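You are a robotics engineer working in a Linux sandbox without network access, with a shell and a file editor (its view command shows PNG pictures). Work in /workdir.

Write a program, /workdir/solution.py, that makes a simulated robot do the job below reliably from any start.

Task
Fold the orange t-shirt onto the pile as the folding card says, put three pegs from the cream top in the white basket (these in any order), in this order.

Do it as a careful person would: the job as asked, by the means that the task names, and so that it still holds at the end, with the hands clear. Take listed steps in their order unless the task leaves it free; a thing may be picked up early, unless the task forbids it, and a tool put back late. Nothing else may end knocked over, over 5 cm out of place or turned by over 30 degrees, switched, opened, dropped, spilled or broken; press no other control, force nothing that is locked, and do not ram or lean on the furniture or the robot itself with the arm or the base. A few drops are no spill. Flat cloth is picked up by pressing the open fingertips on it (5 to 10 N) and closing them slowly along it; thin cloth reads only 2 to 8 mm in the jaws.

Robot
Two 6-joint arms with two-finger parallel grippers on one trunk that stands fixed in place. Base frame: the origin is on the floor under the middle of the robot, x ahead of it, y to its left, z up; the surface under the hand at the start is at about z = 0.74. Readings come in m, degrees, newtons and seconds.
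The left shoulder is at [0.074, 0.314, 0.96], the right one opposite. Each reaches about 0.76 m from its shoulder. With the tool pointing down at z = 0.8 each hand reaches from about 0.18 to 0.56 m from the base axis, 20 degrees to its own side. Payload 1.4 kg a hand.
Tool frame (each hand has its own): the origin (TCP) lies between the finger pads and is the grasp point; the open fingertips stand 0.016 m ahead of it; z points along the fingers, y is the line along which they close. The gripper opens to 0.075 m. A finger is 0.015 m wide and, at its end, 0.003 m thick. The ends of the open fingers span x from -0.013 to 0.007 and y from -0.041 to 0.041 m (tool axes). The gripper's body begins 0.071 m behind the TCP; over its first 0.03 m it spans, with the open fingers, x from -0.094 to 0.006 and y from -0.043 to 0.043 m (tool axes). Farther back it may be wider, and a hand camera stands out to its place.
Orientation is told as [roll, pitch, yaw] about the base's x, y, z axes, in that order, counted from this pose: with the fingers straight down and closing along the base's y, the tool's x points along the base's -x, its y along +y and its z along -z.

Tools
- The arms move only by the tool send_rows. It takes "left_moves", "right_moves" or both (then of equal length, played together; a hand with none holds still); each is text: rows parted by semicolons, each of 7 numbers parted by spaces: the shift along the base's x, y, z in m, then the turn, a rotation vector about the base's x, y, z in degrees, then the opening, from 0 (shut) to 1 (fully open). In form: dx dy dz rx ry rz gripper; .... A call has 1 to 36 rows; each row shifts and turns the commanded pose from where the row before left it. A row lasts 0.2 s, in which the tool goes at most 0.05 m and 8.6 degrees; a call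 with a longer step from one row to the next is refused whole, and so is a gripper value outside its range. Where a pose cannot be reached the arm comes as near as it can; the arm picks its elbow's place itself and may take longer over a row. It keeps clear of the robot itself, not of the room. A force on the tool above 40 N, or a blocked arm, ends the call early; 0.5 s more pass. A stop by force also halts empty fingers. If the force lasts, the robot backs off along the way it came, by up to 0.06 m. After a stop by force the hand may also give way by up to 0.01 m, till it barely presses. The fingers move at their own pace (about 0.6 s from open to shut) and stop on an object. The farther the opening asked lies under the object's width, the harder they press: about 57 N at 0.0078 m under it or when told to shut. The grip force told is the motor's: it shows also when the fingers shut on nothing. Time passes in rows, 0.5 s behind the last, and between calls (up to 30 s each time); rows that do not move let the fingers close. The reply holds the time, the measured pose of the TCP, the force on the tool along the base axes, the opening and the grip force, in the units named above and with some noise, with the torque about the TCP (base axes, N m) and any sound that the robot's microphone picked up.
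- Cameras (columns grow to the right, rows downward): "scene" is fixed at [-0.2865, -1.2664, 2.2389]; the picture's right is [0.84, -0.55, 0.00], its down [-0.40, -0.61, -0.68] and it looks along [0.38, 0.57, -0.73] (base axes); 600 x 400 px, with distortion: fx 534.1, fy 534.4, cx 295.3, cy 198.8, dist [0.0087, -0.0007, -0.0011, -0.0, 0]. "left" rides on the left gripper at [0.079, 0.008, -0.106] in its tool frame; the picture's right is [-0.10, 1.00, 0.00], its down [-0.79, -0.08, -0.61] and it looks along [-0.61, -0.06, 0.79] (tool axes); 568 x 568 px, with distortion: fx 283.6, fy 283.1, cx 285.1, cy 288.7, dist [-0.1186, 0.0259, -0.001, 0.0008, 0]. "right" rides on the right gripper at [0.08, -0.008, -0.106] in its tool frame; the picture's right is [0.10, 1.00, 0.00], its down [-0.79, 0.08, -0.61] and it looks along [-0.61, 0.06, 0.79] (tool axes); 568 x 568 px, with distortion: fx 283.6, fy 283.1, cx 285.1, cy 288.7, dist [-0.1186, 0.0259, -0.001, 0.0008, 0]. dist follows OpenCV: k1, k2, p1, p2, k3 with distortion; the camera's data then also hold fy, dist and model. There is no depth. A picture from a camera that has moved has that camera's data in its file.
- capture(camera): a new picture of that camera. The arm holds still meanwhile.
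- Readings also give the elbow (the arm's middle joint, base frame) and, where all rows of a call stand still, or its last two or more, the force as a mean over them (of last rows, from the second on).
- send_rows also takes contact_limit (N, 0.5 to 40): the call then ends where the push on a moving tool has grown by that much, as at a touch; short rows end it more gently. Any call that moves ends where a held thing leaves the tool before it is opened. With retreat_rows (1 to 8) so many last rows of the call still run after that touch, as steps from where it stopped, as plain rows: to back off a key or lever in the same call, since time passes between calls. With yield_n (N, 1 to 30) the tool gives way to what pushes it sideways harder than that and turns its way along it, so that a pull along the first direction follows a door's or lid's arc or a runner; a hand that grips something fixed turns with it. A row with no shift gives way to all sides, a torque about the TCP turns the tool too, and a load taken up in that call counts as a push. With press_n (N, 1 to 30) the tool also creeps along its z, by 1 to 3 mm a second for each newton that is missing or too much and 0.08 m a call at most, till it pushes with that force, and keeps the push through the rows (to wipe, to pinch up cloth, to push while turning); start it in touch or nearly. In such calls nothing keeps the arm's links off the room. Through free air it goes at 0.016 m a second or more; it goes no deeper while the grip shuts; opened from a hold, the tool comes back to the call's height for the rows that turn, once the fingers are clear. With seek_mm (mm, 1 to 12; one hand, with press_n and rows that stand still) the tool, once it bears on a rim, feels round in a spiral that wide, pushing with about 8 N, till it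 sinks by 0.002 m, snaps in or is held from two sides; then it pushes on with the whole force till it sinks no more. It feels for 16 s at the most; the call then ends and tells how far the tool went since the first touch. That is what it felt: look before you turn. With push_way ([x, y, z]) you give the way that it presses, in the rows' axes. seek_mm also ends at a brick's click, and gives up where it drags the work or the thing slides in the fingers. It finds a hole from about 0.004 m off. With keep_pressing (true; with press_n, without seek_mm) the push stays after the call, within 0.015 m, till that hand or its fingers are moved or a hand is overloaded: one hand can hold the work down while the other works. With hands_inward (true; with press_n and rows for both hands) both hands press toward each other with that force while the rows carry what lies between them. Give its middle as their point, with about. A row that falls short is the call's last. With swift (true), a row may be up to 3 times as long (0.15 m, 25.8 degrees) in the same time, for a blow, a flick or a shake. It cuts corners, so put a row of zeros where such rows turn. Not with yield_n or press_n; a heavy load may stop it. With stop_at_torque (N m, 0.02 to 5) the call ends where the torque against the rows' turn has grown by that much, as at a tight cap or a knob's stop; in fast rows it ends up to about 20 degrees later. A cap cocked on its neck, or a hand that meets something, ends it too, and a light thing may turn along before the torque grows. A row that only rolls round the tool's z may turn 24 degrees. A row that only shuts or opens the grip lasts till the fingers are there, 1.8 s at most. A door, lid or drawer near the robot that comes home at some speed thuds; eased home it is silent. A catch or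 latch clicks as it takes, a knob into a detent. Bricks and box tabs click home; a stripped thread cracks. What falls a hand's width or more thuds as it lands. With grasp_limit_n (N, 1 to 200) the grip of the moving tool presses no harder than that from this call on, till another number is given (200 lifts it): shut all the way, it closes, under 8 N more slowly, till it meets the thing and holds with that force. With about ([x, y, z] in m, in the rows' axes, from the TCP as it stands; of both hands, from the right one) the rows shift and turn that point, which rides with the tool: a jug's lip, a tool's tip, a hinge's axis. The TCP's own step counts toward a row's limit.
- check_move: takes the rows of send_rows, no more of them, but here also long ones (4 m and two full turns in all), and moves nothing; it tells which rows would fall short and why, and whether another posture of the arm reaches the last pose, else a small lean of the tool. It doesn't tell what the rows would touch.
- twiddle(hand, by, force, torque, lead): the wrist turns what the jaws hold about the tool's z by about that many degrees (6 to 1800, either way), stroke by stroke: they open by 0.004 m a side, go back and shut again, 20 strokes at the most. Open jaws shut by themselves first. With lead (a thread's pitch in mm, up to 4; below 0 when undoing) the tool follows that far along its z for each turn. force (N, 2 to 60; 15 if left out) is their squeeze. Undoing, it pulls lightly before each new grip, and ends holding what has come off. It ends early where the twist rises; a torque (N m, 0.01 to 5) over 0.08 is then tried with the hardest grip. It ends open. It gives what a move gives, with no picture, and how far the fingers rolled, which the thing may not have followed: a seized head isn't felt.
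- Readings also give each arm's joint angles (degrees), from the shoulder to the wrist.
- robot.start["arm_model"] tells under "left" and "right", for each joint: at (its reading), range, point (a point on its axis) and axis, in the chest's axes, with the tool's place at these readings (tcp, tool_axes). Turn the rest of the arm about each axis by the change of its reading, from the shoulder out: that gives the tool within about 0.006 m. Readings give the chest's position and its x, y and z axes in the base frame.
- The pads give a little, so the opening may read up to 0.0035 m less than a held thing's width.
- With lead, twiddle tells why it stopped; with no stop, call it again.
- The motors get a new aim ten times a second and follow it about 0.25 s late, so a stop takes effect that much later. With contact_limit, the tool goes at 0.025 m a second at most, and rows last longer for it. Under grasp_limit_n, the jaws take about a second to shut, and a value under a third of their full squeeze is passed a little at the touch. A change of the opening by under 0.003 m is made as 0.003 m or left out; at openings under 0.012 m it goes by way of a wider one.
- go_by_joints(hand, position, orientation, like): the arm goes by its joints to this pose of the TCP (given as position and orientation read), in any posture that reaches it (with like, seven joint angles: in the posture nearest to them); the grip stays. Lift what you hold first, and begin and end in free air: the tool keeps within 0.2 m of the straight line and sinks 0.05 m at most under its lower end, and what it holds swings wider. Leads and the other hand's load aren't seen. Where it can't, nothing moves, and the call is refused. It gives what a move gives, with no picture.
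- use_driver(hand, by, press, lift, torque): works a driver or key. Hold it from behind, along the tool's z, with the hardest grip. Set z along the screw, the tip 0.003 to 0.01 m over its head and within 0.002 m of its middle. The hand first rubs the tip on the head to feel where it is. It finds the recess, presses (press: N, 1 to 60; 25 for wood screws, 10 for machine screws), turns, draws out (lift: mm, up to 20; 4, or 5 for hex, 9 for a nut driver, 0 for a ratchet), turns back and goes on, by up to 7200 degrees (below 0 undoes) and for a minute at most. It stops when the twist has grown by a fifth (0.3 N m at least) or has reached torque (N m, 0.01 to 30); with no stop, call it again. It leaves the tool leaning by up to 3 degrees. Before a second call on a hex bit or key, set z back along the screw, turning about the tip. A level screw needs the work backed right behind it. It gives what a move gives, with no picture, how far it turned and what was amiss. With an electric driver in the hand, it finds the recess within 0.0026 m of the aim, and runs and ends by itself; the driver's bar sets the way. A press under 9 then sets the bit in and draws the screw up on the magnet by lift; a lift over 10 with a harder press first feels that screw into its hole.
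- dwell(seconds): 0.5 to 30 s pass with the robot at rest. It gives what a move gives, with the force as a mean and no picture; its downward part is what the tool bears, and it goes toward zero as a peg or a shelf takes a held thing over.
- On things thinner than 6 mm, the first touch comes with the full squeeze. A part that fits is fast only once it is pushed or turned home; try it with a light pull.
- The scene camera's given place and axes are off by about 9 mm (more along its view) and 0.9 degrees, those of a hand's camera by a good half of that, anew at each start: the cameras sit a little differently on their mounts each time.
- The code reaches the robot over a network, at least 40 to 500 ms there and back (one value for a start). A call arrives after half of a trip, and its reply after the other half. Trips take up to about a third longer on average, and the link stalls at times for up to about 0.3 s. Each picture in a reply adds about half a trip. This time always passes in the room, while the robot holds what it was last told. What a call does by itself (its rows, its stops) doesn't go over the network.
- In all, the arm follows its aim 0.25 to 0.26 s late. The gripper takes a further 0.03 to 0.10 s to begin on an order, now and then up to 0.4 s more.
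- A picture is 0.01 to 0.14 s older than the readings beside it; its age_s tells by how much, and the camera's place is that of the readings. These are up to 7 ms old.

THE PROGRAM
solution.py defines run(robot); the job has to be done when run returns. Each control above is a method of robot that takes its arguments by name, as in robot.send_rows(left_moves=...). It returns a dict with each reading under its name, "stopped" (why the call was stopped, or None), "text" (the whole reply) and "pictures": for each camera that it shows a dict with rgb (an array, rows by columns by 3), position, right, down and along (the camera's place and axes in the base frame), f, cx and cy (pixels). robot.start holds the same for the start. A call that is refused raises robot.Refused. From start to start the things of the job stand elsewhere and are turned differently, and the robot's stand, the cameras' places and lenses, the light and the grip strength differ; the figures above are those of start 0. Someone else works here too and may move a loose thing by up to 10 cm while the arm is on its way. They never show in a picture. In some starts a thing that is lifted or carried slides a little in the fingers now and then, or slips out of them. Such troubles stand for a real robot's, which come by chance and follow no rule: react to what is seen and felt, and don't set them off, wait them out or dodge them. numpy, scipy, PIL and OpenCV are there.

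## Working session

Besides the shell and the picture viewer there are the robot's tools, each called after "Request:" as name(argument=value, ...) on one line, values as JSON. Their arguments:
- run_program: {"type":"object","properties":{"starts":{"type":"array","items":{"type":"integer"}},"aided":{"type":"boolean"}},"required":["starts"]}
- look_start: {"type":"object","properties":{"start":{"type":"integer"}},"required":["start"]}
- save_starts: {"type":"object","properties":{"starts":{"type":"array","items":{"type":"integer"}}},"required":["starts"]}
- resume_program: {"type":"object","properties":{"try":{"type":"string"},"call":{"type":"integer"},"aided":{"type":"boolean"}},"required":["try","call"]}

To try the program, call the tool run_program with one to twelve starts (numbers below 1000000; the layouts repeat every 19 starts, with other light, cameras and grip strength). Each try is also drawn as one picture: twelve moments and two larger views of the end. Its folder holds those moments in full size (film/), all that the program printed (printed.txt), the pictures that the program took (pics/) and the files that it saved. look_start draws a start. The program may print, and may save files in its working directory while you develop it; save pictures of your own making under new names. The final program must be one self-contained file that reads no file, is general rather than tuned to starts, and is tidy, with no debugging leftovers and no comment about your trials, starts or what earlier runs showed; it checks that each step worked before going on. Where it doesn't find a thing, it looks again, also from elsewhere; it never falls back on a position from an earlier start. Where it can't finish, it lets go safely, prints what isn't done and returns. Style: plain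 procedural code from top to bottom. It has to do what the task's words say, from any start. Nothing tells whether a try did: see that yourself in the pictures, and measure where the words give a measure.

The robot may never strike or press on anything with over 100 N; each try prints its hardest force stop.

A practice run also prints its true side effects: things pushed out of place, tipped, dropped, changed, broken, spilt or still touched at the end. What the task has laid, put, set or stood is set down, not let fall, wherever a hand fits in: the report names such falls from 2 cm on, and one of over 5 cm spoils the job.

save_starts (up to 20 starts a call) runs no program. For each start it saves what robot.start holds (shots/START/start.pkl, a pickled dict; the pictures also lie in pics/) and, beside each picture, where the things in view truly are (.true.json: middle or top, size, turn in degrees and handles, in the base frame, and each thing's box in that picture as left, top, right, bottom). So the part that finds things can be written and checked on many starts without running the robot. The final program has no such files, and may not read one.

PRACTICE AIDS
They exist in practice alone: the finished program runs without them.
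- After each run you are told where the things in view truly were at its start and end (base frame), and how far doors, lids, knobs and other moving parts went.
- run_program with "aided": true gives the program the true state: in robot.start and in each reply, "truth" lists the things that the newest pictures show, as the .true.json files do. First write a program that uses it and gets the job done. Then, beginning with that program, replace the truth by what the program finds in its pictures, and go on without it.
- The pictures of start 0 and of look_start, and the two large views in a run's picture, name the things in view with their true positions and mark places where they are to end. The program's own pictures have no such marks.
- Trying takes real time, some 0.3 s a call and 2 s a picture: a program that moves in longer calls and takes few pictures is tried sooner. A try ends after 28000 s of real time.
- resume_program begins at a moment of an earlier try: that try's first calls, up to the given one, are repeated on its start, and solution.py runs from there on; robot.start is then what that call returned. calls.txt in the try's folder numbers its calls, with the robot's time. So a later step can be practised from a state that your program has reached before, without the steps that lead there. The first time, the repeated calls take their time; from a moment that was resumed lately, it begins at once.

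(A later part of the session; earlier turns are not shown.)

```bash
cd /workdir && cat cloth.py fold.py
```

```text
# ---------------------------------------------------------------- handling cloth

def level_pinch(job, hand, xy, yaw, end):
    """Tool axes that close along a level line across yaw, leaning about that line as little as the reach allows.

    The wrist has to keep this yaw as far as the place end. Returns the lean and the axes, or None.
    """
    out, out_at_end = bearing(xy - job[hand]["base"]), bearing(end - job[hand]["base"])
    ways = [way for way in sorted((yaw, yaw + np.pi), key=lambda angle: abs(wrap(angle - out)))
            if abs(wrap(way - out_at_end)) < 1.85]
    for lean in np.arange(0, 0.73, 0.04):
        for way in ways:
            axes = tool_axes(way, lean * np.sign(np.cos(way - out)))
            if reaches(job, hand, at(xy, CLOTH), axes, 0.07) and reaches(job, hand, at(xy, CLOTH + 0.04), axes):
                return lean, axes
    return None


def lift_off(job, hands, height=0.04, grip=None):
    move(job, (0.03, {hand: within_reach(job, hand, job[hand]["goal"][0] + height * UP, job[hand]["goal"][1]) + (grip,)
                      for hand in hands}))


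def rolled(axes, inward, roll):
    """The tool's axes with the outer finger lowered, so that it reaches the table beside the cloth."""
    return turn(roll * np.cross(at(inward, 0), UP)) @ axes


def lowest_corner(axes, opening=0.0):
    """How far the lowest corner of the fingertips lies under their middle."""
    return max(0.011 * axes[2, 0], -0.007 * axes[2, 0]) + abs(axes[2, 1]) * opening / 2


def touch_down(job, places, force, floor=CLOTH, clearance=0.04):
    """Presses the fingertips down; places gives each hand (middle between the fingers, axes, opening in m)."""
    tips = {hand: at(xy, floor + lowest_corner(axes)) for hand, (xy, axes, _) in places.items()}
    move(job, (FAST, {hand: within_reach(job, hand, tips[hand] + clearance * UP, axes) + (opening / FULL_OPEN,)
                      for hand, (_, axes, opening) in places.items()}),
         (0.018, {hand: (tips[hand] + 0.018 * UP, axes, None) for hand, (_, axes, _) in places.items()}))
    say("above", *miss(job, places))
    trim(job, places)
    play(job, {hand: [(tips[hand] + z * UP, axes, opening / FULL_OPEN, share * force)
                      for z, share in ((0.011, 0), (0.005, 0), (0, 0.15), (0, 0.55), (0, 1))]
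               for hand, (_, axes, opening) in places.items()})
    say("down", *miss(job, places))


def shut(job, hands, force):
    job["reply"] = job["robot"].send_rows(**{hand + "_moves": "0 0 0 0 0 0 0" for hand in hands}, grasp_limit_n=force)
    for hand in hands:
        job[hand]["grip"] = 0.0
        if job["reply"]["stopped"]:
            take_reading(job[hand], job["reply"], hand)
            job[hand]["goal"] = true_pose(job, hand)


def holding(job, hands, least=0.0008):
    return all(job["reply"][hand + "_width"] > least for hand in hands)


def pinch(job, least, grasp, floor=CLOTH, clearance=0.04):
    """Pinches up cloth till the jaws read as wide as least asks of each hand; grasp(hand, attempt) gives a place to press.

    A closing hand slides toward the finger that bears the load, so the other finger is set lower for the next attempt.
    """
    places, tilts, empty = {}, {hand: np.zeros(3) for hand in least}, list(least)
    for attempt in range(5):
        for hand in empty:
            xy, axes, opening = grasp(hand, attempt)
            places[hand] = (xy, turn(tilts[hand]) @ axes, opening)
        touch_down(job, {hand: places[hand] for hand in empty}, PINCH_FORCE, floor, clearance)
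        before = {hand: true_pose(job, hand)[0] for hand in empty}
        shut(job, empty, 50)
        slack = [hand for hand in empty if job["reply"][hand + "_gripper_force"] < 25]
        if slack:
            say("slack", [(job["reply"][hand + "_width"], job["reply"][hand + "_gripper_force"]) for hand in slack])
            job["robot"].send_rows(**{hand + "_moves": row_text([[0] * 6 + [(job["reply"][hand + "_width"] + 0.004) / FULL_OPEN]])
                                      for hand in slack})
            shut(job, slack, 200)
        say("pinched", [job["reply"][hand + "_width"] for hand in empty], [job["reply"][hand + "_gripper_force"] for hand in empty], *miss(job, empty))
        empty = [hand for hand in empty if not holding(job, [hand], max(0.0012, least[hand] * (1 - 0.12 * attempt)))]
        if not empty:
            return places
        for hand in empty:
            line = places[hand][1][:, 1]
            tilts[hand] += np.clip(5 * (true_pose(job, hand)[0] - before[hand]) @ line, -0.06, 0.06) * np.cross(line, UP)
        play(job, {hand: [job[hand]["goal"] + (share * places[hand][2] / FULL_OPEN, 2.0) for share in (0.4, 0.8, 1.2)]
                   for hand in empty})
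        lift_off(job, empty, clearance)
    raise Trouble("the fingers do not get hold of the cloth")


def let_go(job, onward, opening=0.3):
    """Opens the fingers a little and strokes the cloth that they held out flat, each hand along its way in onward."""
    here = {hand: job[hand]["goal"] for hand in onward}
    steps = ((0.001, 0.001), (0.003, 0.001), (0.005, 0.0), (0.015, 0.0), (0.028, 0.001), (0.04, 0.005), (0.048, 0.018),
             (0.048, 0.045))
    carry(job, {hand: [within_reach(job, hand, here[hand][0] + at(d * onward[hand], z), here[hand][1], 0.4) + (opening,)
                       for d, z in steps] for hand in onward})


def feel_down(job, hand, tip, axes, grip, beyond=0.012):
    """Lowers the hand to this pose, or so much beyond it, and stops where it meets something."""
    move(job, (0.025, {hand: (tip + 0.026 * UP, axes, grip)}))
    trim(job, [hand])
    play(job, {hand: [(tip + 0.02 * UP, axes, grip)]})
    for _ in range(3):
        heights = np.arange(min(true_pose(job, hand)[0][2], tip[2] + 0.02) - 0.003, tip[2] - beyond, -0.003)
        whole = len(heights) == 0 or play(job, {hand: [(at(tip, z), axes, grip) for z in heights]}, contact_limit=6)
        say("felt", whole, (true_pose(job, hand)[0] - tip) * 1000)
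        if whole or true_pose(job, hand)[0][2] < tip[2] + 0.011:
            break


def put_down(job, hand, floor):
    """Lowers what the hand may still hold toward this level, opens the fingers and rises."""
    tip, axes = job[hand]["goal"]
    if job[hand]["grip"] == 0 and holding(job, [hand]):
        heights = np.arange(tip[2] - 0.005, floor, -0.005)
        play(job, {hand: [within_reach(job, hand, at(tip, z), axes) + (0.0,) for z in np.r_[tip[2], heights]]}, contact_limit=8)
    play(job, {hand: [job[hand]["goal"] + (0.5,)] * 3})
    lift_off(job, [hand], max(0.0, TABLE + 0.12 - job[hand]["goal"][0][2]))


def ahead(frame, u, swing=0.0):
    return np.r_[to_world(frame, [u, 0]), frame[2] + swing]


def frame_at(middle, angle, own_middle=MIDDLE):
    return np.r_[middle - own_middle[0] * heading(angle), angle]


def frames_between(first, last, own_middle=MIDDLE, lead=lambda share: share):
    """Frames that take the cloth's middle from one to the other while it turns evenly."""
    swing = wrap(last[2] - first[2])
    a, b = to_world(first, own_middle), to_world(last, own_middle)
    count = int(np.linalg.norm(b - a) / 0.02 + abs(swing) / 0.12) + 2
    return [frame_at(a + lead(share) * (b - a), first[2] + share * swing, own_middle) for share in np.linspace(0, 1, count)]


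def slide(job, holds, frames, floor=CLOTH + 0.001, opening=0.008, clearance=0.04, force=SLIDE_FORCE):
    """Presses on the cloth and slides it through the frames; holds gives each hand its spot, first yaw and lean."""
    def place(hand, frame, spot):
        _, yaw, lean = holds[hand]
        axes = turn([-SIDE[hand] * lean, 0, 0]) @ tool_axes(yaw + frame[2] - frames[0][2])
        return within_reach(job, hand, at(to_world(frame, spot), floor), axes, 0.8)

    first = {hand: place(hand, frames[0], holds[hand][0]) for hand in holds}
    touch_down(job, {hand: (tip[:2], axes, opening) for hand, (tip, axes) in first.items()}, force, floor, clearance)
    paths = {hand: [place(hand, frame, to_frame(frames[0], first[hand][0])) + (opening / FULL_OPEN, force)
                    for frame in frames[1:]] for hand in holds}
    carry(job, paths)
    say("slid", *miss(job, holds))
    if max(np.linalg.norm(shortfall(job, hand)[:2]) for hand in holds) > 0.006:
        trim(job, holds, np.array([1, 1, 0]))
        play(job, {hand: path[-1:] for hand, path in paths.items()})
        say("slid", *miss(job, holds))
    for hand in holds:
        job[hand]["goal"] = true_pose(job, hand)
    lift_off(job, holds, clearance)


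# ---------------------------------------------------------------- measuring cloth

def track(views, frame, outline, sides=None, heights=(CLOTH, CLOTH)):
    """Fits the frame so that the views show these sides of the outline; also returns how many edge points agree."""
    seen = []
    for view in views:
        points, normals = edges_on_table(view, *heights)
        rays = points - view["place"]
        seen.append((points, normals, rays, (rays ** 2).sum(1) / -rays[:, 2] / view["f"]))
    prior = np.r_[0.04, 0.04, 0.15, [0.004] * 3 * len(views)] ** -2.0
    x = np.zeros(len(prior))
    for near in (0.04, 0.03, 0.02, 0.02, 0.012, 0.008, 0.005, 0.003, 0.002):
        normal, pull, agreeing = np.diag(prior), -x * prior, 0
        for k, (points, normals, rays, pixel) in enumerate(seen):
            error, facing, gap = match_outline(frame + x[:3], outline, points, normals, sides)
            lever = points[:, :2] - frame[:2] - x[:2]
            slope = np.zeros((len(points), len(x)))
            slope[:, :3] = -np.c_[facing, lever[:, 0] * facing[:, 1] - lever[:, 1] * facing[:, 0]]
            slope[:, 3 + 3 * k:6 + 3 * k] = np.cross(rays, np.c_[facing, -(facing * rays[:, :2]).sum(1) / rays[:, 2]])
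            error = error + slope[:, 3:] @ x[3:]
            weight = 1 / (1 + (gap / (near + 2 * pixel)) ** 2) ** 2 / (4 * pixel + 1.5 * near) ** 2
            normal += slope.T @ (slope * weight[:, None])
            pull -= slope.T @ (error * weight)
            agreeing += int((gap < near + 2 * pixel).sum())
        x += np.linalg.solve(normal, pull)
    return frame + x[:3], agreeing


def find_near(job, views, frame, outline, z):
    """The frame, turned by no more than 45 degrees from this one, where the views show this outline off the pile."""
    angles = np.degrees(frame[2]) + np.arange(-45, 46, 5)
    found, seen = find_shape(views, orange_votes, outline, angles, z, to_world(job["pile"], PILE))
    say("near", seen, (found - frame) * 1000)
    if seen < 0.4:
        raise Trouble("the t-shirt does not lie as it should")
    return found


def overview(job, xy):
    """Pictures of this place from both hands."""
    views = visit(job, {hand: ([max(xy[0] - 0.03, 0.26), xy[1] + SIDE[hand] * 0.13, 0.96], 0.0, 0.04) for hand in HANDS})
    keep(*views)
    return views


def look_at(job, hand, xy, yaw=None, height=0.34):
    """A picture that shows this place clear of the fingers, from about so high over the table."""
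    yaw = bearing(xy - job[hand]["base"]) if yaw is None else yaw
    for lean in np.arange(0, 1.2, 0.04):
        high = height * min(1.0, 1.25 - 0.8 * lean)
        axes = tool_axes(yaw, lean)
        tip = at(xy - high * np.tan(min(lean + 0.22, 1.0)) * heading(yaw), TABLE + high) + axes @ [-0.08, 0, 0.106 + TIP]
        if reaches(job, hand, tip, axes, 0.08):
            break
    tip, axes = within_reach(job, hand, at(tip, max(tip[2], TABLE + 0.1)), axes)
    travel(job, {hand: (tip, axes, 1.0)})
    view = look(job, hand)
    keep(view)
    return view


def clip_outline(outline, side, limit):
    """The outline with what lies beyond v = side * limit folded away."""
    points = []
    for a, b in zip(outline, np.roll(outline, -1, 0)):
        da, db = side * a[1] - limit, side * b[1] - limit
        if da <= 0:
            points.append(a)
        if da * db < 0:
            points.append(a + (b - a) * da / (da - db))
    return np.array(points)


def sides_within(outline, side, limit):
    return np.minimum(side * outline[:, 1], side * np.roll(outline, -1, 0)[:, 1]) < limit - 1e-6


def edges_facing(views, frame, angle, heights, least):
    """The cloth's edge points, as u and v in the frame, that face the way of this angle in it."""
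    seen = [edges_on_table(view, *heights) for view in views]
    return np.vstack([to_frame(frame, points[normals @ heading(frame[2] + angle) > least]) for points, normals in seen])


def fold_line(views, frame, side, along=(0.02, 0.4), heights=STRIP_HEIGHTS):
    """How far from the frame's middle line the folded edge on this side lies, as a function of u."""
    uv = edges_facing(views, frame, side * np.pi / 2, heights, 0.85) * [1, side]
    u, v = uv[(uv[:, 0] > along[0]) & (uv[:, 0] < along[1]) & (np.abs(uv[:, 1] - HALF_WIDTH) < 0.045)].T
    if len(u) < 15:
        raise Trouble("a folded edge is not to be seen")
    line = np.array([0.0, np.median(v)])
    for near in (0.03, 0.015, 0.008, 0.005):
        line = np.polyfit(u, v, 1, w=1 / (1 + ((v - np.polyval(line, u)) / near) ** 2))
    return np.poly1d(line)


def filled(outline):
    """Points all over a shape, no more than about 3 cm apart."""
    rim = np.vstack([np.linspace(a, b, int(np.linalg.norm(b - a) / 0.03) + 2)[:-1]
                     for a, b in zip(outline, np.roll(outline, -1, 0))])
    middle = rim.mean(0)
    return np.vstack([middle + share * (rim - middle) for share in (1.0, 0.8, 0.55, 0.3)])


def clearance(things, points):
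    """The least distance from these points to the things, each a frame with its half length and half width."""
    gaps = [np.abs(to_frame(frame, points)) - half for frame, half in things]
    return min([np.min(np.linalg.norm(np.maximum(gap, 0), axis=1) + np.minimum(gap.max(1), 0)) for gap in gaps] + [1.0])


def crowding(job, things, points):
    """0 where these points lie on the table and well off the things, and growing quickly where they do not."""
    return 30 * (max(0.0, 0.02 - clearance(things, points)) + max(0.0, job["edge"] + 0.005 - points[:, 0].min()))


def strain(job, poses):
    """How far the hands have to lean and fall short for these poses."""
    worst = 0.0
    for hand, (tip, axes) in poses.items():
        place, leaned = within_reach(job, hand, tip, axes, 0.7)
        if inverse(job[hand], place, leaned)[1] < 0.07:
            return np.inf
        worst = max(worst, np.linalg.norm(turn_vector(leaned @ axes.T)) + 40 * np.linalg.norm(place - tip))
    return worst


# ---------------------------------------------------------------- finding the shirt and the pile

def find_shirt(job):
    """The flat shirt's rough frame and the pictures that show it."""
    views = []
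    for x, y, z, yaw, lean in ((0.3, 0.195, 1.02, 0.35, 0.25), (0.36, 0.3, 1.04, 0.0, 0.35), (0.28, 0.36, 1.04, 0.7, 0.3)):
        views += visit(job, {hand: ([x, SIDE[hand] * y - 0.075, z], -SIDE[hand] * yaw - 0.05, lean) for hand in HANDS})
        shirt, seen = find_shape(views, orange_votes, OUTLINE, range(0, 360, 5), CLOTH)
        say("shirt seen", seen)
        if seen > 0.5:
            return shirt, views
    raise Trouble("the t-shirt is not to be seen")


def survey(job):
    """Finds the flat shirt and calibrates arms and cameras on it."""
    shirt, views = find_shirt(job)
    shirt, agreeing = calibrate(job, views, shirt)
    x, y = to_world(shirt, [0.23, 0.0])
    for dx, dy, z, yaw, lean in ((-0.10, 0.36, 0.98, 1.2, 0.2), (0.0, 0.2, 0.87, 1.0, 0.2), (-0.13, 0.15, 0.86, 0.0, 0.0),
                                 (-0.12, 0.16, 0.93, -0.5, 0.0)):
        views += visit(job, {hand: ([x + dx, y + SIDE[hand] * dy, z], -SIDE[hand] * yaw, lean) for hand in HANDS})
        if yaw > 1.1:
            views.append(look(job, "scene"))
    shirt, agreeing = calibrate(job, views, shirt)
    spots = {hand: within_reach(job, hand, at([x - 0.08, y + SIDE[hand] * 0.12], CLOTH), tool_axes(0.0)) for hand in HANDS}
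    touch_down(job, {hand: (tip[:2], axes, 0.0) for hand, (tip, axes) in spots.items()}, 8.0)
    for _ in range(3):
        light = [hand for hand in HANDS if job["reply"][hand + "_force"][2] < 6.5]
        if light:
            play(job, {hand: [(job[hand]["goal"][0] - 0.008 * UP, job[hand]["goal"][1], 0.0, 8.0)] for hand in light})
    shirt, agreeing = calibrate(job, views, shirt, [(hand, read_joints(job["reply"], hand)) for hand in HANDS])
    say("calibrated", agreeing, [true_pose(job, hand)[0] for hand in HANDS])
    lift_off(job, HANDS, 0.12)
    if sum(agreeing) < 400:
        raise Trouble("the t-shirt does not lie flat")
    job["first"], job["edge"] = shirt, to_world(shirt, OUTLINE)[:, 0].min() - 0.02
    return shirt


# ---------------------------------------------------------------- folding the sides in

# Where a side is pinched, how far inside that spot the pinch truly holds, and how far out the crease is to lie there.
HEM_GRASP = {"spot": np.array([0.013, 0.1525]), "hold": np.array([0.001, -0.032]), "crease": 0.085, "along": (-0.02, 0.2),
             "inward": np.array([0.0, -1.0]), "slants": (0.0, 0.2, -0.2, 0.4, -0.4), "rest": 0.007,
             "least": 0.002}
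SLEEVE_GRASP = {"spot": np.array([0.3335, 0.2385]), "hold": np.array([0.003, -0.0385]), "crease": 0.098, "along": (0.24, 0.44),
                "inward": np.array([-0.7, -0.7]), "slants": (0.28, 0.0, 0.5, -0.26, 0.7, -0.52), "rest": 0.016,
                "least": 0.0012}


def flap_parts(shirt):
    """Which hand takes the hem's corner and which the sleeve's tip."""
    return dict(zip(HANDS, (SLEEVE_GRASP, HEM_GRASP) if np.sin(shirt[2]) > 0 else (HEM_GRASP, SLEEVE_GRASP)))


def flap_grasp(job, shirt, side, hand, part, attempt):
    """The pinch nearest to the hem's corner or the sleeve's tip that the hand reaches; farther in at each attempt."""
    best = (np.inf, None)
    end = to_world(shirt, (part["spot"] + part["hold"]) * [1, -side] + [0, side * (2 * part["crease"] - 0.04)])
    for inset in np.arange(0.012 * attempt, 0.06, 0.004):
        xy = to_world(shirt, (part["spot"] + inset * part["inward"]) * [1, side])
        for slant in part["slants"]:
            cost = 40 * inset + 0.7 * abs(slant - part["slants"][0])
            found = level_pinch(job, hand, xy, shirt[2] - side * slant, end) if cost < best[0] else None
            if found and cost + found[0] < best[0]:
                inward = found[1][:2, 1] * np.sign(found[1][:2, 1] @ (to_world(shirt, MIDDLE) - xy))
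                best = (cost + found[0], (xy, rolled(found[1], inward, 0.05), PINCH))
                note = (hand, inset, slant, "lean", round(np.degrees(found[0])), "yaw", round(np.degrees(bearing(found[1][:, 1])) - 90))  # dev
    if best[1] is None:
        raise Trouble("a side of the t-shirt is out of reach")
    say("grasp", *note)
    return best[1]


def fold_over(job, shirt, side, parts):
    """Lifts these parts of one side and lays them over onto the back; returns the frame that the shirt is drawn to."""
    flip = np.array([1, side])
    places = pinch(job, {hand: part["least"] for hand, part in parts.items()},
                   lambda hand, attempt: flap_grasp(job, shirt, side, hand, parts[hand], attempt))
    paths = {hand: [] for hand in parts}
    for hand, part in parts.items():
        start = to_frame(shirt, true_pose(job, hand)[0]) * flip
        held = to_frame(shirt, places[hand][0]) * flip + part["hold"]
        axis, upright = part["crease"] + 0.010, tool_axes(bearing(places[hand][1][:, 1]) - np.pi / 2)
        for t in np.linspace(0.2, np.pi, 14):
            share = t / np.pi
            r = (start[1] - axis) * (1 - share) + max(held[1] - part["crease"], 0.02) * share
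            uv = np.array([start[0] * (1 - share) + held[0] * share, axis + r * np.cos(t)])
            z = 0.007 + (0.7 * (1 - 0.28 * share) * r + 0.008) * np.sin(t) + (part["rest"] - 0.007) * share ** 3
            axes = between((0, places[hand][1], 0), (0, upright, 0), share)[1]
            paths[hand].append(within_reach(job, hand, at(to_world(shirt, uv * flip), CLOTH + z), axes, 0.8) + (0.0,))
    carry(job, paths)
    say("end", *miss(job, parts))
    onward = -side * heading(shirt[2] + np.pi / 2)
    let_go(job, dict.fromkeys(parts, onward))
    return shirt - np.r_[0.008 * onward, 0]


def unfolded_parts(views, shirt, side):
    """The parts of this side that still lie outside the crease, each with its outermost spot."""
    parts = {}
    for hand, part in flap_parts(shirt).items():
        points = grid(shirt, part["along"], sorted((side * 0.13, side * (part["spot"][1] + 0.02))), 0.004)
        votes = sum(sample(view, orange_votes(view), points, CLOTH + 0.005) for view in views)
        uv = to_frame(shirt, points[votes > 0.5]) * [1, side]
        say("unfolded", hand, len(uv))
        if len(uv) > 30:
            spot = uv[np.argmax(uv @ [-0.2 * (part is HEM_GRASP), 1])] + [0.01 * (part is HEM_GRASP), -0.014]
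            parts[hand] = dict(part, spot=spot, inward=np.array([0.0, -1.0]))
    return parts


def fold_side(job, shirt, side, outline, sides=None):
    """Folds this side in till nothing of it lies outside; the shirt is then known by these sides of the outline."""
    parts = flap_parts(shirt)
    for _ in range(3):
        shirt = fold_over(job, shirt, side, parts)
        views = overview(job, to_world(shirt, MIDDLE))
        shirt = track(views, shirt, outline, sides)[0]
        parts = unfolded_parts(views, shirt, side)
        if not parts:
            return shirt, views
    raise Trouble("a side of the t-shirt does not stay folded in")


def place_for_far_flap(job, shirt, side, shape):
    """A free place for the shirt, as near to the robot as can be, where both hands reach its far side."""
    home, square, best = to_world(shirt, MIDDLE), np.sign(np.sin(shirt[2])) * np.pi / 2, (np.inf, None)
    points = filled(shape)
    for swing in (0.0, 0.12, 0.24, 0.36):
        for y in home[1] + np.arange(-0.04, 0.201, 0.02):
            frame = frame_at([0.0, y], shirt[2] + wrap(square * (1 + swing / (np.pi / 2)) - shirt[2]))
            frame[0] += max(job["edge"] + 0.005, 0.218) - to_world(frame, shape)[:, 0].min()
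            far = max(np.linalg.norm(to_world(frame, part["spot"] * [1, -side]) - job[hand]["base"])
                      for hand, part in flap_parts(frame).items())
            cost = (8 * max(far - 0.55, 0.0) + 0.6 * abs(y - home[1]) + 0.5 * swing
                    + max(crowding(job, things_on_table(job), to_world(between, points)) for between in ((frame + shirt) / 2, frame)))
            best = min(best, (cost, frame), key=lambda pair: pair[0])
    say("far flap place", best[0], to_world(best[1], MIDDLE) - home, np.degrees(best[1][2]))
    return best[1]


def measure_strip(views, shirt):
    """The frame of the shirt with both sides folded in, from the middle of its hem along its middle line, and its
    width at the hem."""
    shirt = track(views, shirt, STRIP, heights=STRIP_HEIGHTS)[0]
    left, right = fold_line(views, shirt, 1), fold_line(views, shirt, -1)
    say("WIDTH", (left + right)([0, 0.42]))
    middle = (left - right) / 2
    return np.r_[to_world(shirt, [0, middle(0)]), shirt[2] + np.arctan(middle(1) - middle(0))], (left + right)(0.02)


def fold_sides(job, shirt):
    """Folds the near side in, draws the shirt nearer and folds the far side in."""
    stage("flat")
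    views = overview(job, to_world(shirt, MIDDLE))
    shirt = track(views, find_near(job, views, shirt, OUTLINE, CLOTH), OUTLINE)[0]
    side = np.sign(to_frame(shirt, np.zeros(2))[1])
    rest = clip_outline(OUTLINE, side, 0.04)
    flat_sides = sides_within(rest, side, 0.04)
    stage("near")
    shirt, views = fold_side(job, shirt, side, rest, flat_sides)
    near = fold_line(views, shirt, side)
    say("NEAR", near([0, 0.42]))
    mark(job, "near", shirt=shirt)
    goal = place_for_far_flap(job, shirt, side, clip_outline(OUTLINE, side, HALF_WIDTH))
    spots = {hand: 0.34 if part is SLEEVE_GRASP else 0.05 for hand, part in flap_parts(shirt).items()}
    slide(job, {hand: ([u, side * (near(u) - 0.03)], -SIDE[hand], 0.0) for hand, u in spots.items()}, frames_between(shirt, goal))
    stage("slid")
    shirt = track(overview(job, to_world(goal, MIDDLE)), goal, rest, flat_sides)[0]
    say("SLID", (shirt - goal) * 1000)
    mark(job, "slid", shirt=shirt)
    stage("far")
    shirt, views = fold_side(job, shirt, -side, STRIP)
    strip = measure_strip(views, shirt)[0]
    mark(job, "far", shirt=strip)
    return strip
```

```bash
cd /workdir && cat half.py xfer.py
```

```text
# ---------------------------------------------------------------- folding along the length

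def side_by_side(frame, u, z, lean=0.48, v=HEM_GRIP[1]):
    """Both hands over the strip's edges, leaning away from each other."""
    return {hand: (at(to_world(frame, [u, SIDE[hand] * v]), z), tool_axes(frame[2] - SIDE[hand] * np.pi / 2, lean))
            for hand in HANDS}


def turning_hands(first):
    """The hand nearer to the strip's hem and the one nearer to its collar."""
    return ("right", "left") if np.sin(first[2]) > 0 else ("left", "right")


def far_hold(job, first, goal):
    """The spot, as near to the collar as the reach allows, by which to turn the strip, and how far off it comes to lie."""
    near, far = turning_hands(first)
    for spot in np.linspace([0.34, 0.045], [0.26, 0.01], 5) * [1, SIDE[near]]:
        distance = np.linalg.norm(to_world(goal, spot) - job[far]["base"])
        if distance < 0.63:
            break
    return spot, distance


def folding_place(job, first):
    """A free place for the strip, hem toward the robot, where both hands reach well."""
    home, best = to_world(first, MIDDLE), (np.inf, None)
    points = filled(STRIP)
    for angle in np.arange(-0.3, 0.46, 0.15):
        for y in home[1] + np.arange(-0.12, 0.161, 0.02):
            frame = frame_at([0.0, y], angle)
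            frame[0] += max(job["edge"] + 0.015 - to_world(frame, STRIP)[:, 0].min(),
                            0.25 - min(tip[0] for tip, _ in side_by_side(frame, HEM_GRIP[0], CLOTH).values()))
            spot, distance = far_hold(job, first, frame)
            cost = (0.3 * abs(angle) + 0.6 * abs(y - home[1]) + 2 * (0.34 - spot[0]) + 20 * max(distance - 0.63, 0.0)
                    + 10 * max(np.linalg.norm(to_world(frame, [0.21, 0.07]) - job["right"]["base"]) - 0.53, 0.0)
                    + max(crowding(job, things_on_table(job), to_world(step, points)) for step in turning(first, frame)[3::3] + [frame]))
            if cost < best[0]:
                cost += max(strain(job, side_by_side(frame, HEM_GRIP[0], CLOTH)), strain(job, side_by_side(frame, 0.33, CLOTH + 0.03)))
                best = min(best, (cost, frame), key=lambda pair: pair[0])
    if best[1] is None:
        raise Trouble("there is no place within reach to fold the t-shirt")
    say("folding place", best[0], best[1], to_world(best[1], MIDDLE) - home, far_hold(job, first, best[1]))
    return best[1]


def turning(first, last):
    return frames_between(first, last, lead=lambda share: np.sin(share * np.pi / 2))


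def steady_yaw(job, hand, spot, first, last):
    """The yaw to begin with so that the wrist has most room to turn with the cloth."""
    return np.mean([bearing(to_world(frame, spot) - job[hand]["base"]) for frame in (first, last)]) - wrap(last[2] - first[2]) / 2


def turn_strip(job, strip):
    """Slides the strip round till its hem is toward the robot; returns its frame and the hem's width."""
    goal = folding_place(job, strip)
    near, far = turning_hands(strip)
    spots = ((near, [0.055, -SIDE[near] * 0.04], 0.5), (far, far_hold(job, strip, goal)[0], 0.15))
    stage("turned")
    for _ in range(3):
        slide(job, {hand: (spot, steady_yaw(job, hand, spot, strip, goal), lean) for hand, spot, lean in spots},
              turning(strip, goal), CLOTH + 0.002)
        views = overview(job, to_world(goal, [0.12, 0]))
        strip, width = measure_strip(views, find_near(job, views, goal, STRIP, STRIP_HEIGHTS[1]))
        say("TURNED", (strip - goal) * 1000)
        if np.linalg.norm(strip[:2] - goal[:2]) < 0.045 and abs(wrap(strip[2] - goal[2])) < 0.2:
            return strip, width
    raise Trouble("the t-shirt does not turn round")


def end_grasp(job, hand, frame, u, v, opening, roll):
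    """A pinch of all layers at this hand's corner of the cloth's near end, leaning no more than the reach asks."""
    poses = [side_by_side(frame, u, CLOTH, lean, v)[hand] for lean in np.arange(0.46, 0.78, 0.04)]
    poses = [(tip, rolled(axes, heading(frame[2]), roll)) for tip, axes in poses]
    tip, axes = within_reach(job, hand, *max(poses, key=lambda pose: min(inverse(job[hand], *pose)[1], 0.07)))
    return tip[:2], axes, opening


def held_at(job, frame):
    """The frame moved ahead to where the hands are."""
    return ahead(frame, np.mean([to_frame(frame, true_pose(job, hand)[0])[0] for hand in HANDS]))


def carry_end(job, way):
    """Both hands carry the end that they hold through these (frame, z, half the distance between the hands)."""
    paths = {hand: [] for hand in HANDS}
    for i, (frame, z, v) in enumerate(way, 1):
        for hand, (tip, axes) in side_by_side(frame, 0.0, z, 0.46, v).items():
            axes = between(job[hand]["goal"] + (0,), (tip, axes, 0), min(i / 4, 1))[1]
            roll, (least, most) = inverse(job[hand], tip, axes)[0][5], job[hand]["range"][5]
            axes = turn((np.clip(roll, least + 0.09, most - 0.09) - roll) * true_forward(job[hand], inverse(job[hand], tip, axes)[0])[3][5]) @ axes
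            paths[hand].append(within_reach(job, hand, tip, axes, 0.7) + (0.0,))
    if not (carry(job, paths) and holding(job, HANDS)):
        raise Trouble("the hands could not carry the t-shirt's end")


def arch(frame, span, top, bottom, v, power):
    """A way for carry_end that leads so far ahead and falls ever more steeply."""
    return [(ahead(frame, share * span), bottom + (top - bottom) * (1 - share ** power), v)
            for share in np.sin(np.linspace(0, 1.2, 15)[1:]) / np.sin(1.2)]


def half_fold(job, strip, width):
    """Lifts the hem, which draws the collar nearer, and lays it over the shoulders; returns the packet's frame."""
    v, height = np.clip(width / 2 - 0.022, 0.059, 0.072), VAR["h"]
    pinch(job, dict.fromkeys(HANDS, 0.0024),
          lambda hand, attempt: end_grasp(job, hand, strip, HEM_GRIP[0] + 0.002 * attempt, v, 0.044, 0.06))
    hem = held_at(job, strip)
    carry_end(job, [(hem, CLOTH + z, v + 0.02 * z) for z in np.linspace(0.014, height, 8)])
    collar = np.minimum(STRIP[:, 0], np.roll(STRIP[:, 0], -1)) > 0.4
    views = [look(job, hand) for hand in HANDS]
    keep(*views, tag="up")
    drawn, agreeing = track(views, ahead(strip, 0.064 - height), STRIP, collar, STRIP_HEIGHTS)
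    neck = to_frame(hem, to_world(drawn, NECK))[0]
    say("NECK", to_frame(strip, to_world(drawn, NECK)), agreeing)
    carry_end(job, arch(hem, neck - VAR["short"], CLOTH + height, CLOTH + 0.017, v + 0.004, VAR["power"]))
    say("half end", *miss(job, HANDS))
    let_go(job, {hand: heading(strip[2] + SIDE[hand] * VAR["fan"]) for hand in HANDS})
    if VAR["brush"]:
        tip, axes = side_by_side(hem, neck - VAR["short"] - 0.012, CLOTH + 0.015, 0.46, 0.0)["right"]
        aside = within_reach(job, "left", job["left"]["goal"][0] + [-0.08, 0.1, 0.1], job["left"]["goal"][1])
        move(job, (FAST, {"left": aside + (None,), "right": within_reach(job, "right", tip + 0.045 * UP, axes) + (None,)}),
             (0.015, {"right": within_reach(job, "right", tip, axes) + (None,)}))
        say("brush", *miss(job, ["right"]))
        let_go(job, {"right": 1.2 * heading(strip[2])})
    return ahead(hem, neck - 0.09)


# ---------------------------------------------------------------- onto the pile

def print_patches(view, packet, z):
    """The coloured patches of the print on a folded shirt, each as u and v in its frame and the number of its colour."""
    points = grid(packet, (-0.1, 0.05), (-0.13, 0.13), 0.0015)
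    r, g, b = np.moveaxis(sample(view, smooth(view), points, z), -1, 0)
    kinds = (b > 0.55 * r) * (1 + (g > 0.8 * r) + (g > 1.2 * r))
    patches = []
    for kind in (1, 2, 3):
        mask = cv2.morphologyEx((kinds == kind).astype(np.uint8), cv2.MORPH_OPEN, np.ones((3, 3), np.uint8))
        _, labels, stats, _ = cv2.connectedComponentsWithStats(mask)
        patches += [np.r_[to_frame(packet, points[labels == label]).mean(0), kind]
                    for label, (left, top, width, height, area) in enumerate(stats[1:], 1)
                    if 35 < area < 300 and min(left, top) > 0 and left + width < mask.shape[1] and top + height < mask.shape[0]]
    return np.array(patches).reshape(-1, 3)


def measure_packet(job, packet):
    """The folded shirt's frame, from its middle toward its collar, and the pictures that show it."""
    views = overview(job, packet[:2] - [0.02, 0])
    fitted = find_near(job, views, packet, PACKET, PACKET_HEIGHTS[1])
    fitted, agreeing = track(views, fitted, PACKET, np.array([True, False, True, True]), PACKET_HEIGHTS)
    say("PACKET", fitted, (fitted - packet) * 1000, agreeing)
    return fitted, views


def cheapest(places, cheap_cost, further_cost):
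    """The place for which the two costs add up to least; the further one is reckoned only where it can matter."""
    best = (np.inf, None)
    for cost, place in sorted(((cheap_cost(place), place) for place in places), key=lambda pair: pair[0]):
        if cost >= best[0]:
            break
        best = min(best, (cost + further_cost(place), place), key=lambda pair: pair[0])
    say("cheapest", best[0], best[1], cheap_cost(best[1]))
    return best[1]


def turning_place(job, packet):
    """A free place for the packet, turned round, so far to the left that the pile finds room within both hands' reach."""
    points, things = filled(PACKET), things_on_table(job)
    angle = np.clip(0.2, job["pile"][2] - 0.26, job["pile"][2] + 0.26)
    wanted = max(0.08, job["pile"][1] + 0.42)
    return cheapest([np.array([x, y, np.pi + angle]) for x in np.arange(0.36, 0.51, 0.01) for y in np.arange(-0.16, 0.17, 0.01)],
                    lambda place: 4 * abs(place[1] - wanted) + 1.5 * place[0],
                    lambda place: max(crowding(job, things, to_world(packet + share * (place - packet), points))
                                      for share in (0.3, 0.55, 0.7, 0.85, 1.0)))


def turn_packet(job, packet):
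    """Slides the packet round, a quarter turn at a time, till its collar is toward the robot."""
    stage("packet")
    packet = measure_packet(job, packet)[0]
    mark(job, "half", shirt=packet)
    goal = turning_place(job, packet)
    for step in range(4):
        stage(f"round{step}")
        then = (packet + goal) / 2 if goal[2] - packet[2] > 2.0 else goal
        holds = {}
        for hand in HANDS:
            spot = SIDE[hand] * heading((np.pi - packet[2] - then[2]) / 2)
            spot *= min(0.086, 0.068 / max(abs(spot[1]), 0.1))
            holds[hand] = (spot, steady_yaw(job, hand, spot, packet, then), VAR["turn lean"])
        slide(job, holds, frames_between(packet, then, CENTRE), CLOTH + 0.005, clearance=0.055)
        packet, views = measure_packet(job, then)
        mark(job, f"round{step}", shirt=packet)
        if abs(packet[2] - goal[2]) < 0.25 and np.linalg.norm(packet[:2] - goal[:2]) < 0.035:
            return packet
    raise Trouble("the folded t-shirt does not turn round")


def look_at_pile(job, height=0.34):
    out = bearing(job["pile"][:2] - job["right"]["base"])
    return look_at(job, "right", job["pile"][:2], out + np.clip(job["pile"][2] - out, -0.35, 0.35), height)


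def measure_pile(job, top, packet=None):
    """Looks at the pile again, and once more if it is not where it was thought to be."""
    for height in (0.34, 0.34, 0.4):
        view = look_at_pile(job, height)
        found, seen = find_shape([view], orange_votes, PILE, range(-45, 46, 5), TABLE + 0.025,
                                 None if packet is None else to_world(packet, PACKET))
        pile, agreeing = track([view], found, PILE, heights=(PILE_HEIGHTS[0], top - 0.01))
        say("PILE", pile, (pile - job["pile"]) * 1000, agreeing, "error", (pile - true_pile(job)) * 1000, seen, "stack", true_stack())
        if seen > 0.4:
            moved, job["pile"] = np.linalg.norm(pile[:2] - job["pile"][:2]), pile
            if moved < 0.04:
                return
    raise Trouble("the pile is not to be seen")


def laying_place(job, packet):
    """A free place beside the packet where both hands reach over the pile, and from where it can be pushed back."""
    home, things, points = job["pile"], things_on_table(job)[1:], filled(PILE)

    def awkward(place):
        slant = wrap(bearing(home[:2] - place[:2]) - (place[2] + home[2]) / 2 + np.pi / 2)
        twist = place[2] - bearing(to_world(place, [-0.13, -0.15]) - job["right"]["base"])
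        return (0.3 * np.linalg.norm(place[:2] - home[:2]) + 0.2 * abs(place[2] - home[2]) + 2 * max(abs(slant) - 0.35, 0.0)
                + 0.8 * max(twist - 0.4, 0.0)
                + 6 * max(np.linalg.norm(to_world(place, [0.12, LANE]) - job["left"]["base"]) - 0.59, 0.0)
                + 3 * max(0.25 - to_world(place, PILE)[:, 0].min(), 0.0))

    def crowded(place):
        return (crowding(job, [(packet, PACKET[1] + 0.02)], to_world(place, points))
                + max(crowding(job, things, to_world(home + share * (place - home), points)) for share in (0.2, 0.4, 0.7, 1.0)))

    place = cheapest([np.array([x, y, home[2] + swing]) for x in np.arange(0.35, 0.51, 0.015) for y in np.arange(-0.36, -0.05, 0.01)
                      for swing in np.arange(0.0, 0.31, 0.075)], awkward, crowded)
    say("laying place", place, place - home, "left reach", np.linalg.norm(to_world(place, [0.12, LANE]) - job["left"]["base"]), "slant", wrap(bearing(home[:2] - place[:2]) - (place[2] + home[2]) / 2 + np.pi / 2), "strain", strain(job, side_by_side(place, 0.11, PILE_TOP + 0.02, 0.46, LANE)))
    return place


def draw_pile(job, packet):
    """Slides the pile to where both hands reach over it."""
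    goal = laying_place(job, packet)
    for _ in range(3):
        yaw = bearing(job["pile"][:2] - job["right"]["base"])
        travel(job, {"right": over(job, "right", job["pile"], tool_axes(yaw), 0.12) + (1.0,)})
        swing = (goal[2] - job["pile"][2] - 0.4 * (goal[1] - job["pile"][1])) / 0.6
        slide(job, {"right": (CENTRE, yaw, 0.0)}, frames_between(job["pile"], np.r_[goal[:2], job["pile"][2] + swing], CENTRE),
              PILE_TOP + 0.001, 0.07, 0.05, 8.0)
        job["pile"] = goal
        stage("drawn")
        measure_pile(job, PILE_TOP, packet)
        if np.linalg.norm(job["pile"][:2] - goal[:2]) < 0.03:
            break
    views = overview(job, job["pile"][:2])
    say("BOTH", (track(views, job["pile"], PILE, heights=PILE_HEIGHTS)[0] - true_pile(job)) * 1000, [(track([view], job["pile"], PILE, heights=PILE_HEIGHTS)[0] - true_pile(job)) * 1000 for view in views])
    job["pile"] = track(views, job["pile"], PILE, heights=PILE_HEIGHTS)[0]
    mark(job, "drawn", pile=job["pile"])


def open_end(job, packet):
    """The frame from the middle of the packet's shoulders toward its fold, and where in it each hand meets their edge."""
    packet, views = measure_packet(job, packet)
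    left, right = (fold_line(views, packet, side, (-0.09, 0.09), PACKET_HEIGHTS) for side in (1, -1))
    frame = np.r_[to_world(packet, [0.1, (left - right)(0.06) / 2]), packet[2] - np.pi]
    uv = edges_facing(views, frame, np.pi, (TABLE + 0.004, TABLE + 0.008), 0.5)
    lanes = {hand: uv[(np.abs(uv - [0, SIDE[hand] * LANE]) < [0.04, 0.011]).all(1), 0] for hand in HANDS}
    say("OPEN END", (left + right)([-0.09, 0.09]), {hand: np.percentile(u, [10, 50, 90]) * 1000 for hand, u in lanes.items() if len(u)})
    mark(job, "end", shirt=packet)
    if min(len(u) for u in lanes.values()) < 2:
        raise Trouble("the folded t-shirt's shoulders are not to be seen")
    return frame, {hand: np.median(u) for hand, u in lanes.items()}


def turn_over(job, packet):
    """Lifts the packet by the corners of its open end and lays it on the pile, fold first, so that its print comes up."""
    stage("end")
    frame, edges = open_end(job, packet)
    frame = ahead(frame, np.mean(list(edges.values())))
    opening, hang = VAR["opening"], VAR["hang"]
    pinch(job, dict.fromkeys(HANDS, VAR["least"]), lambda hand, attempt: end_grasp(
        job, hand, frame, edges[hand] - np.mean(list(edges.values())) + opening / 2 - 0.005, LANE, opening + 0.004 * attempt, VAR["roll"]),
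        CLOTH + 0.002, 0.055)
    first, last = held_at(job, frame), ahead(job["pile"], -0.1145 - VAR["behind"])
    v, top, high = LANE + VAR["spread"], PILE_TOP + hang, PILE_TOP + 0.205
    carry_end(job, [(ahead(first, 0.3 * z), CLOTH + z, LANE + VAR["spread"] * min(z / 0.1, 1)) for z in np.linspace(0.016, high - CLOTH, 11)])
    say("hanging", [job["reply"][hand + "_width"] for hand in HANDS], [job["reply"][hand + "_gripper_force"] for hand in HANDS])
    snap(job, "hanging", "right", "left")
    carry_end(job, [(step, high, v) for step in frames_between(held_at(job, frame), last, CENTRE)[1:]]
              + [(last, z, v) for z in np.linspace(high, top, 4)])
    say("over", *miss(job, HANDS))
    snap(job, "over", "right")
    carry_end(job, arch(last, 0.1145 + VAR["behind"] + VAR["landing"], top, PILE_TOP + VAR["rest"], v, VAR["flip power"]))
    say("landed", *miss(job, HANDS), true_on_pile())
    snap(job, "landed", "right")
    let_go(job, {hand: VAR["stroke"] * heading(last[2] + SIDE[hand] * VAR["flip fan"]) for hand in HANDS}, VAR["release"])


def pat(job, hand, frame, spots, floor):
    """Presses the cloth down with the open fingertips at these spots of the frame."""
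    legs = []
    for spot in spots:
        tip, axes = within_reach(job, hand, at(to_world(frame, spot), floor), tool_axes(frame[2]))
        above = within_reach(job, hand, tip + 0.055 * UP, axes) + (0.7,)
        legs += [(FAST, {hand: above}), (0.02, {hand: (tip, axes, 0.7)}), (FAST, {}), (FAST, {hand: above})]
    move(job, *legs)


def push_pile(job, goal):
    """Pushes the pile to this frame with the open fingertips low against its left side."""
    hand, pile = "right", job["pile"]
    way = to_frame(pile, goal)
    spot = np.array([PILE[1, 1] * way[0] / way[1], PILE[1, 1] + 0.006])
    stations = [(pile, 0.03, 0.09), (pile, 0.03, 0.0)] + [(frame, 0.0, 0.0) for frame in frames_between(pile, goal, CENTRE)] + [
        (goal, 0.025, 0.003), (goal, 0.03, 0.09)]
    ways = [[(at(to_world(frame, spot + [0, off]), TABLE + 0.015 + z), tool_axes(frame[2] + yaw, lean)) for frame, off, z in stations]
            for yaw, lean in ((np.pi / 2, -0.3), (-np.pi / 2, 0.66))]
    poses = min(ways, key=lambda poses: max(strain(job, {hand: pose}) for pose in (poses[1], poses[-3])))
    say("push", way, goal[2] - pile[2], [[round(strain(job, {hand: pose}), 2) for pose in (poses[1], poses[-3])] for poses in ways])
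    poses = [within_reach(job, hand, *pose) + (1.0,) for pose in poses]
    travel(job, {hand: poses[0]})
    move(job, (0.025, {hand: poses[1]}))
    trim(job, [hand])
    for part in np.array_split(np.arange(1, len(poses) - 2), 2):
        carry(job, {hand: [poses[i] for i in part]})
        say("pushed", *miss(job, [hand]))
        trim(job, [hand], 0.7 * UP)
    move(job, (0.02, {hand: poses[-2]}), (FAST, {hand: poses[-1]}))
    job["pile"] = goal


def push_home(job, home):
    """Pushes the pile back to where it stood, a stretch at a time."""
    stage("home")
    for _ in range(6):
        pile = job["pile"]
        way = to_frame(pile, home)
        if way[1] > -0.012:
            break
        way[0] = np.clip(1.4 * way[0], 0.6 * way[1], -0.6 * way[1])
        share = 1 / np.ceil(-way[1] / 0.17)
        push_pile(job, np.r_[to_world(pile, share * way), pile[2] + share * np.clip(home[2] - pile[2], 1.3 * way[1], -1.3 * way[1])])
        measure_pile(job, PILE_TOP + 0.022)
    say("HOME", (job["pile"] - home) * 1000, true_on_pile())
    mark(job, "home", pile=job["pile"])
    if np.linalg.norm(job["pile"][:2] - home[:2]) > 0.04 or abs(job["pile"][2] - home[2]) > 0.45:
        print("Not done: the pile is not back in its place.")


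def lay_on_pile(job, packet):
    """Draws the pile near, turns the packet over onto it, pats it flat and pushes the pile back."""
    packet = turn_packet(job, packet)
    stage("pile")
    measure_pile(job, PILE_TOP, packet)
    home = job["pile"]
    draw_pile(job, packet)
    turn_over(job, packet)
    profile(job, "before")  # dev
    park(job, ["left"])
    stage("done")  # dev
    look_at_pile(job)  # dev
    mark(job, "done", pile=job["pile"])
    say("DONE", true_on_pile())
    pat(job, "right", job["pile"], [[0, -0.05], [0, 0], [0, 0.05], [-0.075, 0.045], [-0.075, -0.045], [0.07, -0.045], [0.07, 0.045]],
        PILE_TOP + 0.002)
    stage("patted")
    patches = print_patches(look_at_pile(job), job["pile"], PILE_TOP + 0.018)
    mark(job, "patted", pile=job["pile"])
    say("SQUARE", len(patches), "true", true_on_pile(), "pile", (true_pile(job) - job["pile"]) * 1000)
    park(job, ["right"])  # dev
    profile(job, "after")  # dev
    park(job, ["left"])  # dev
    push_home(job, home)
```

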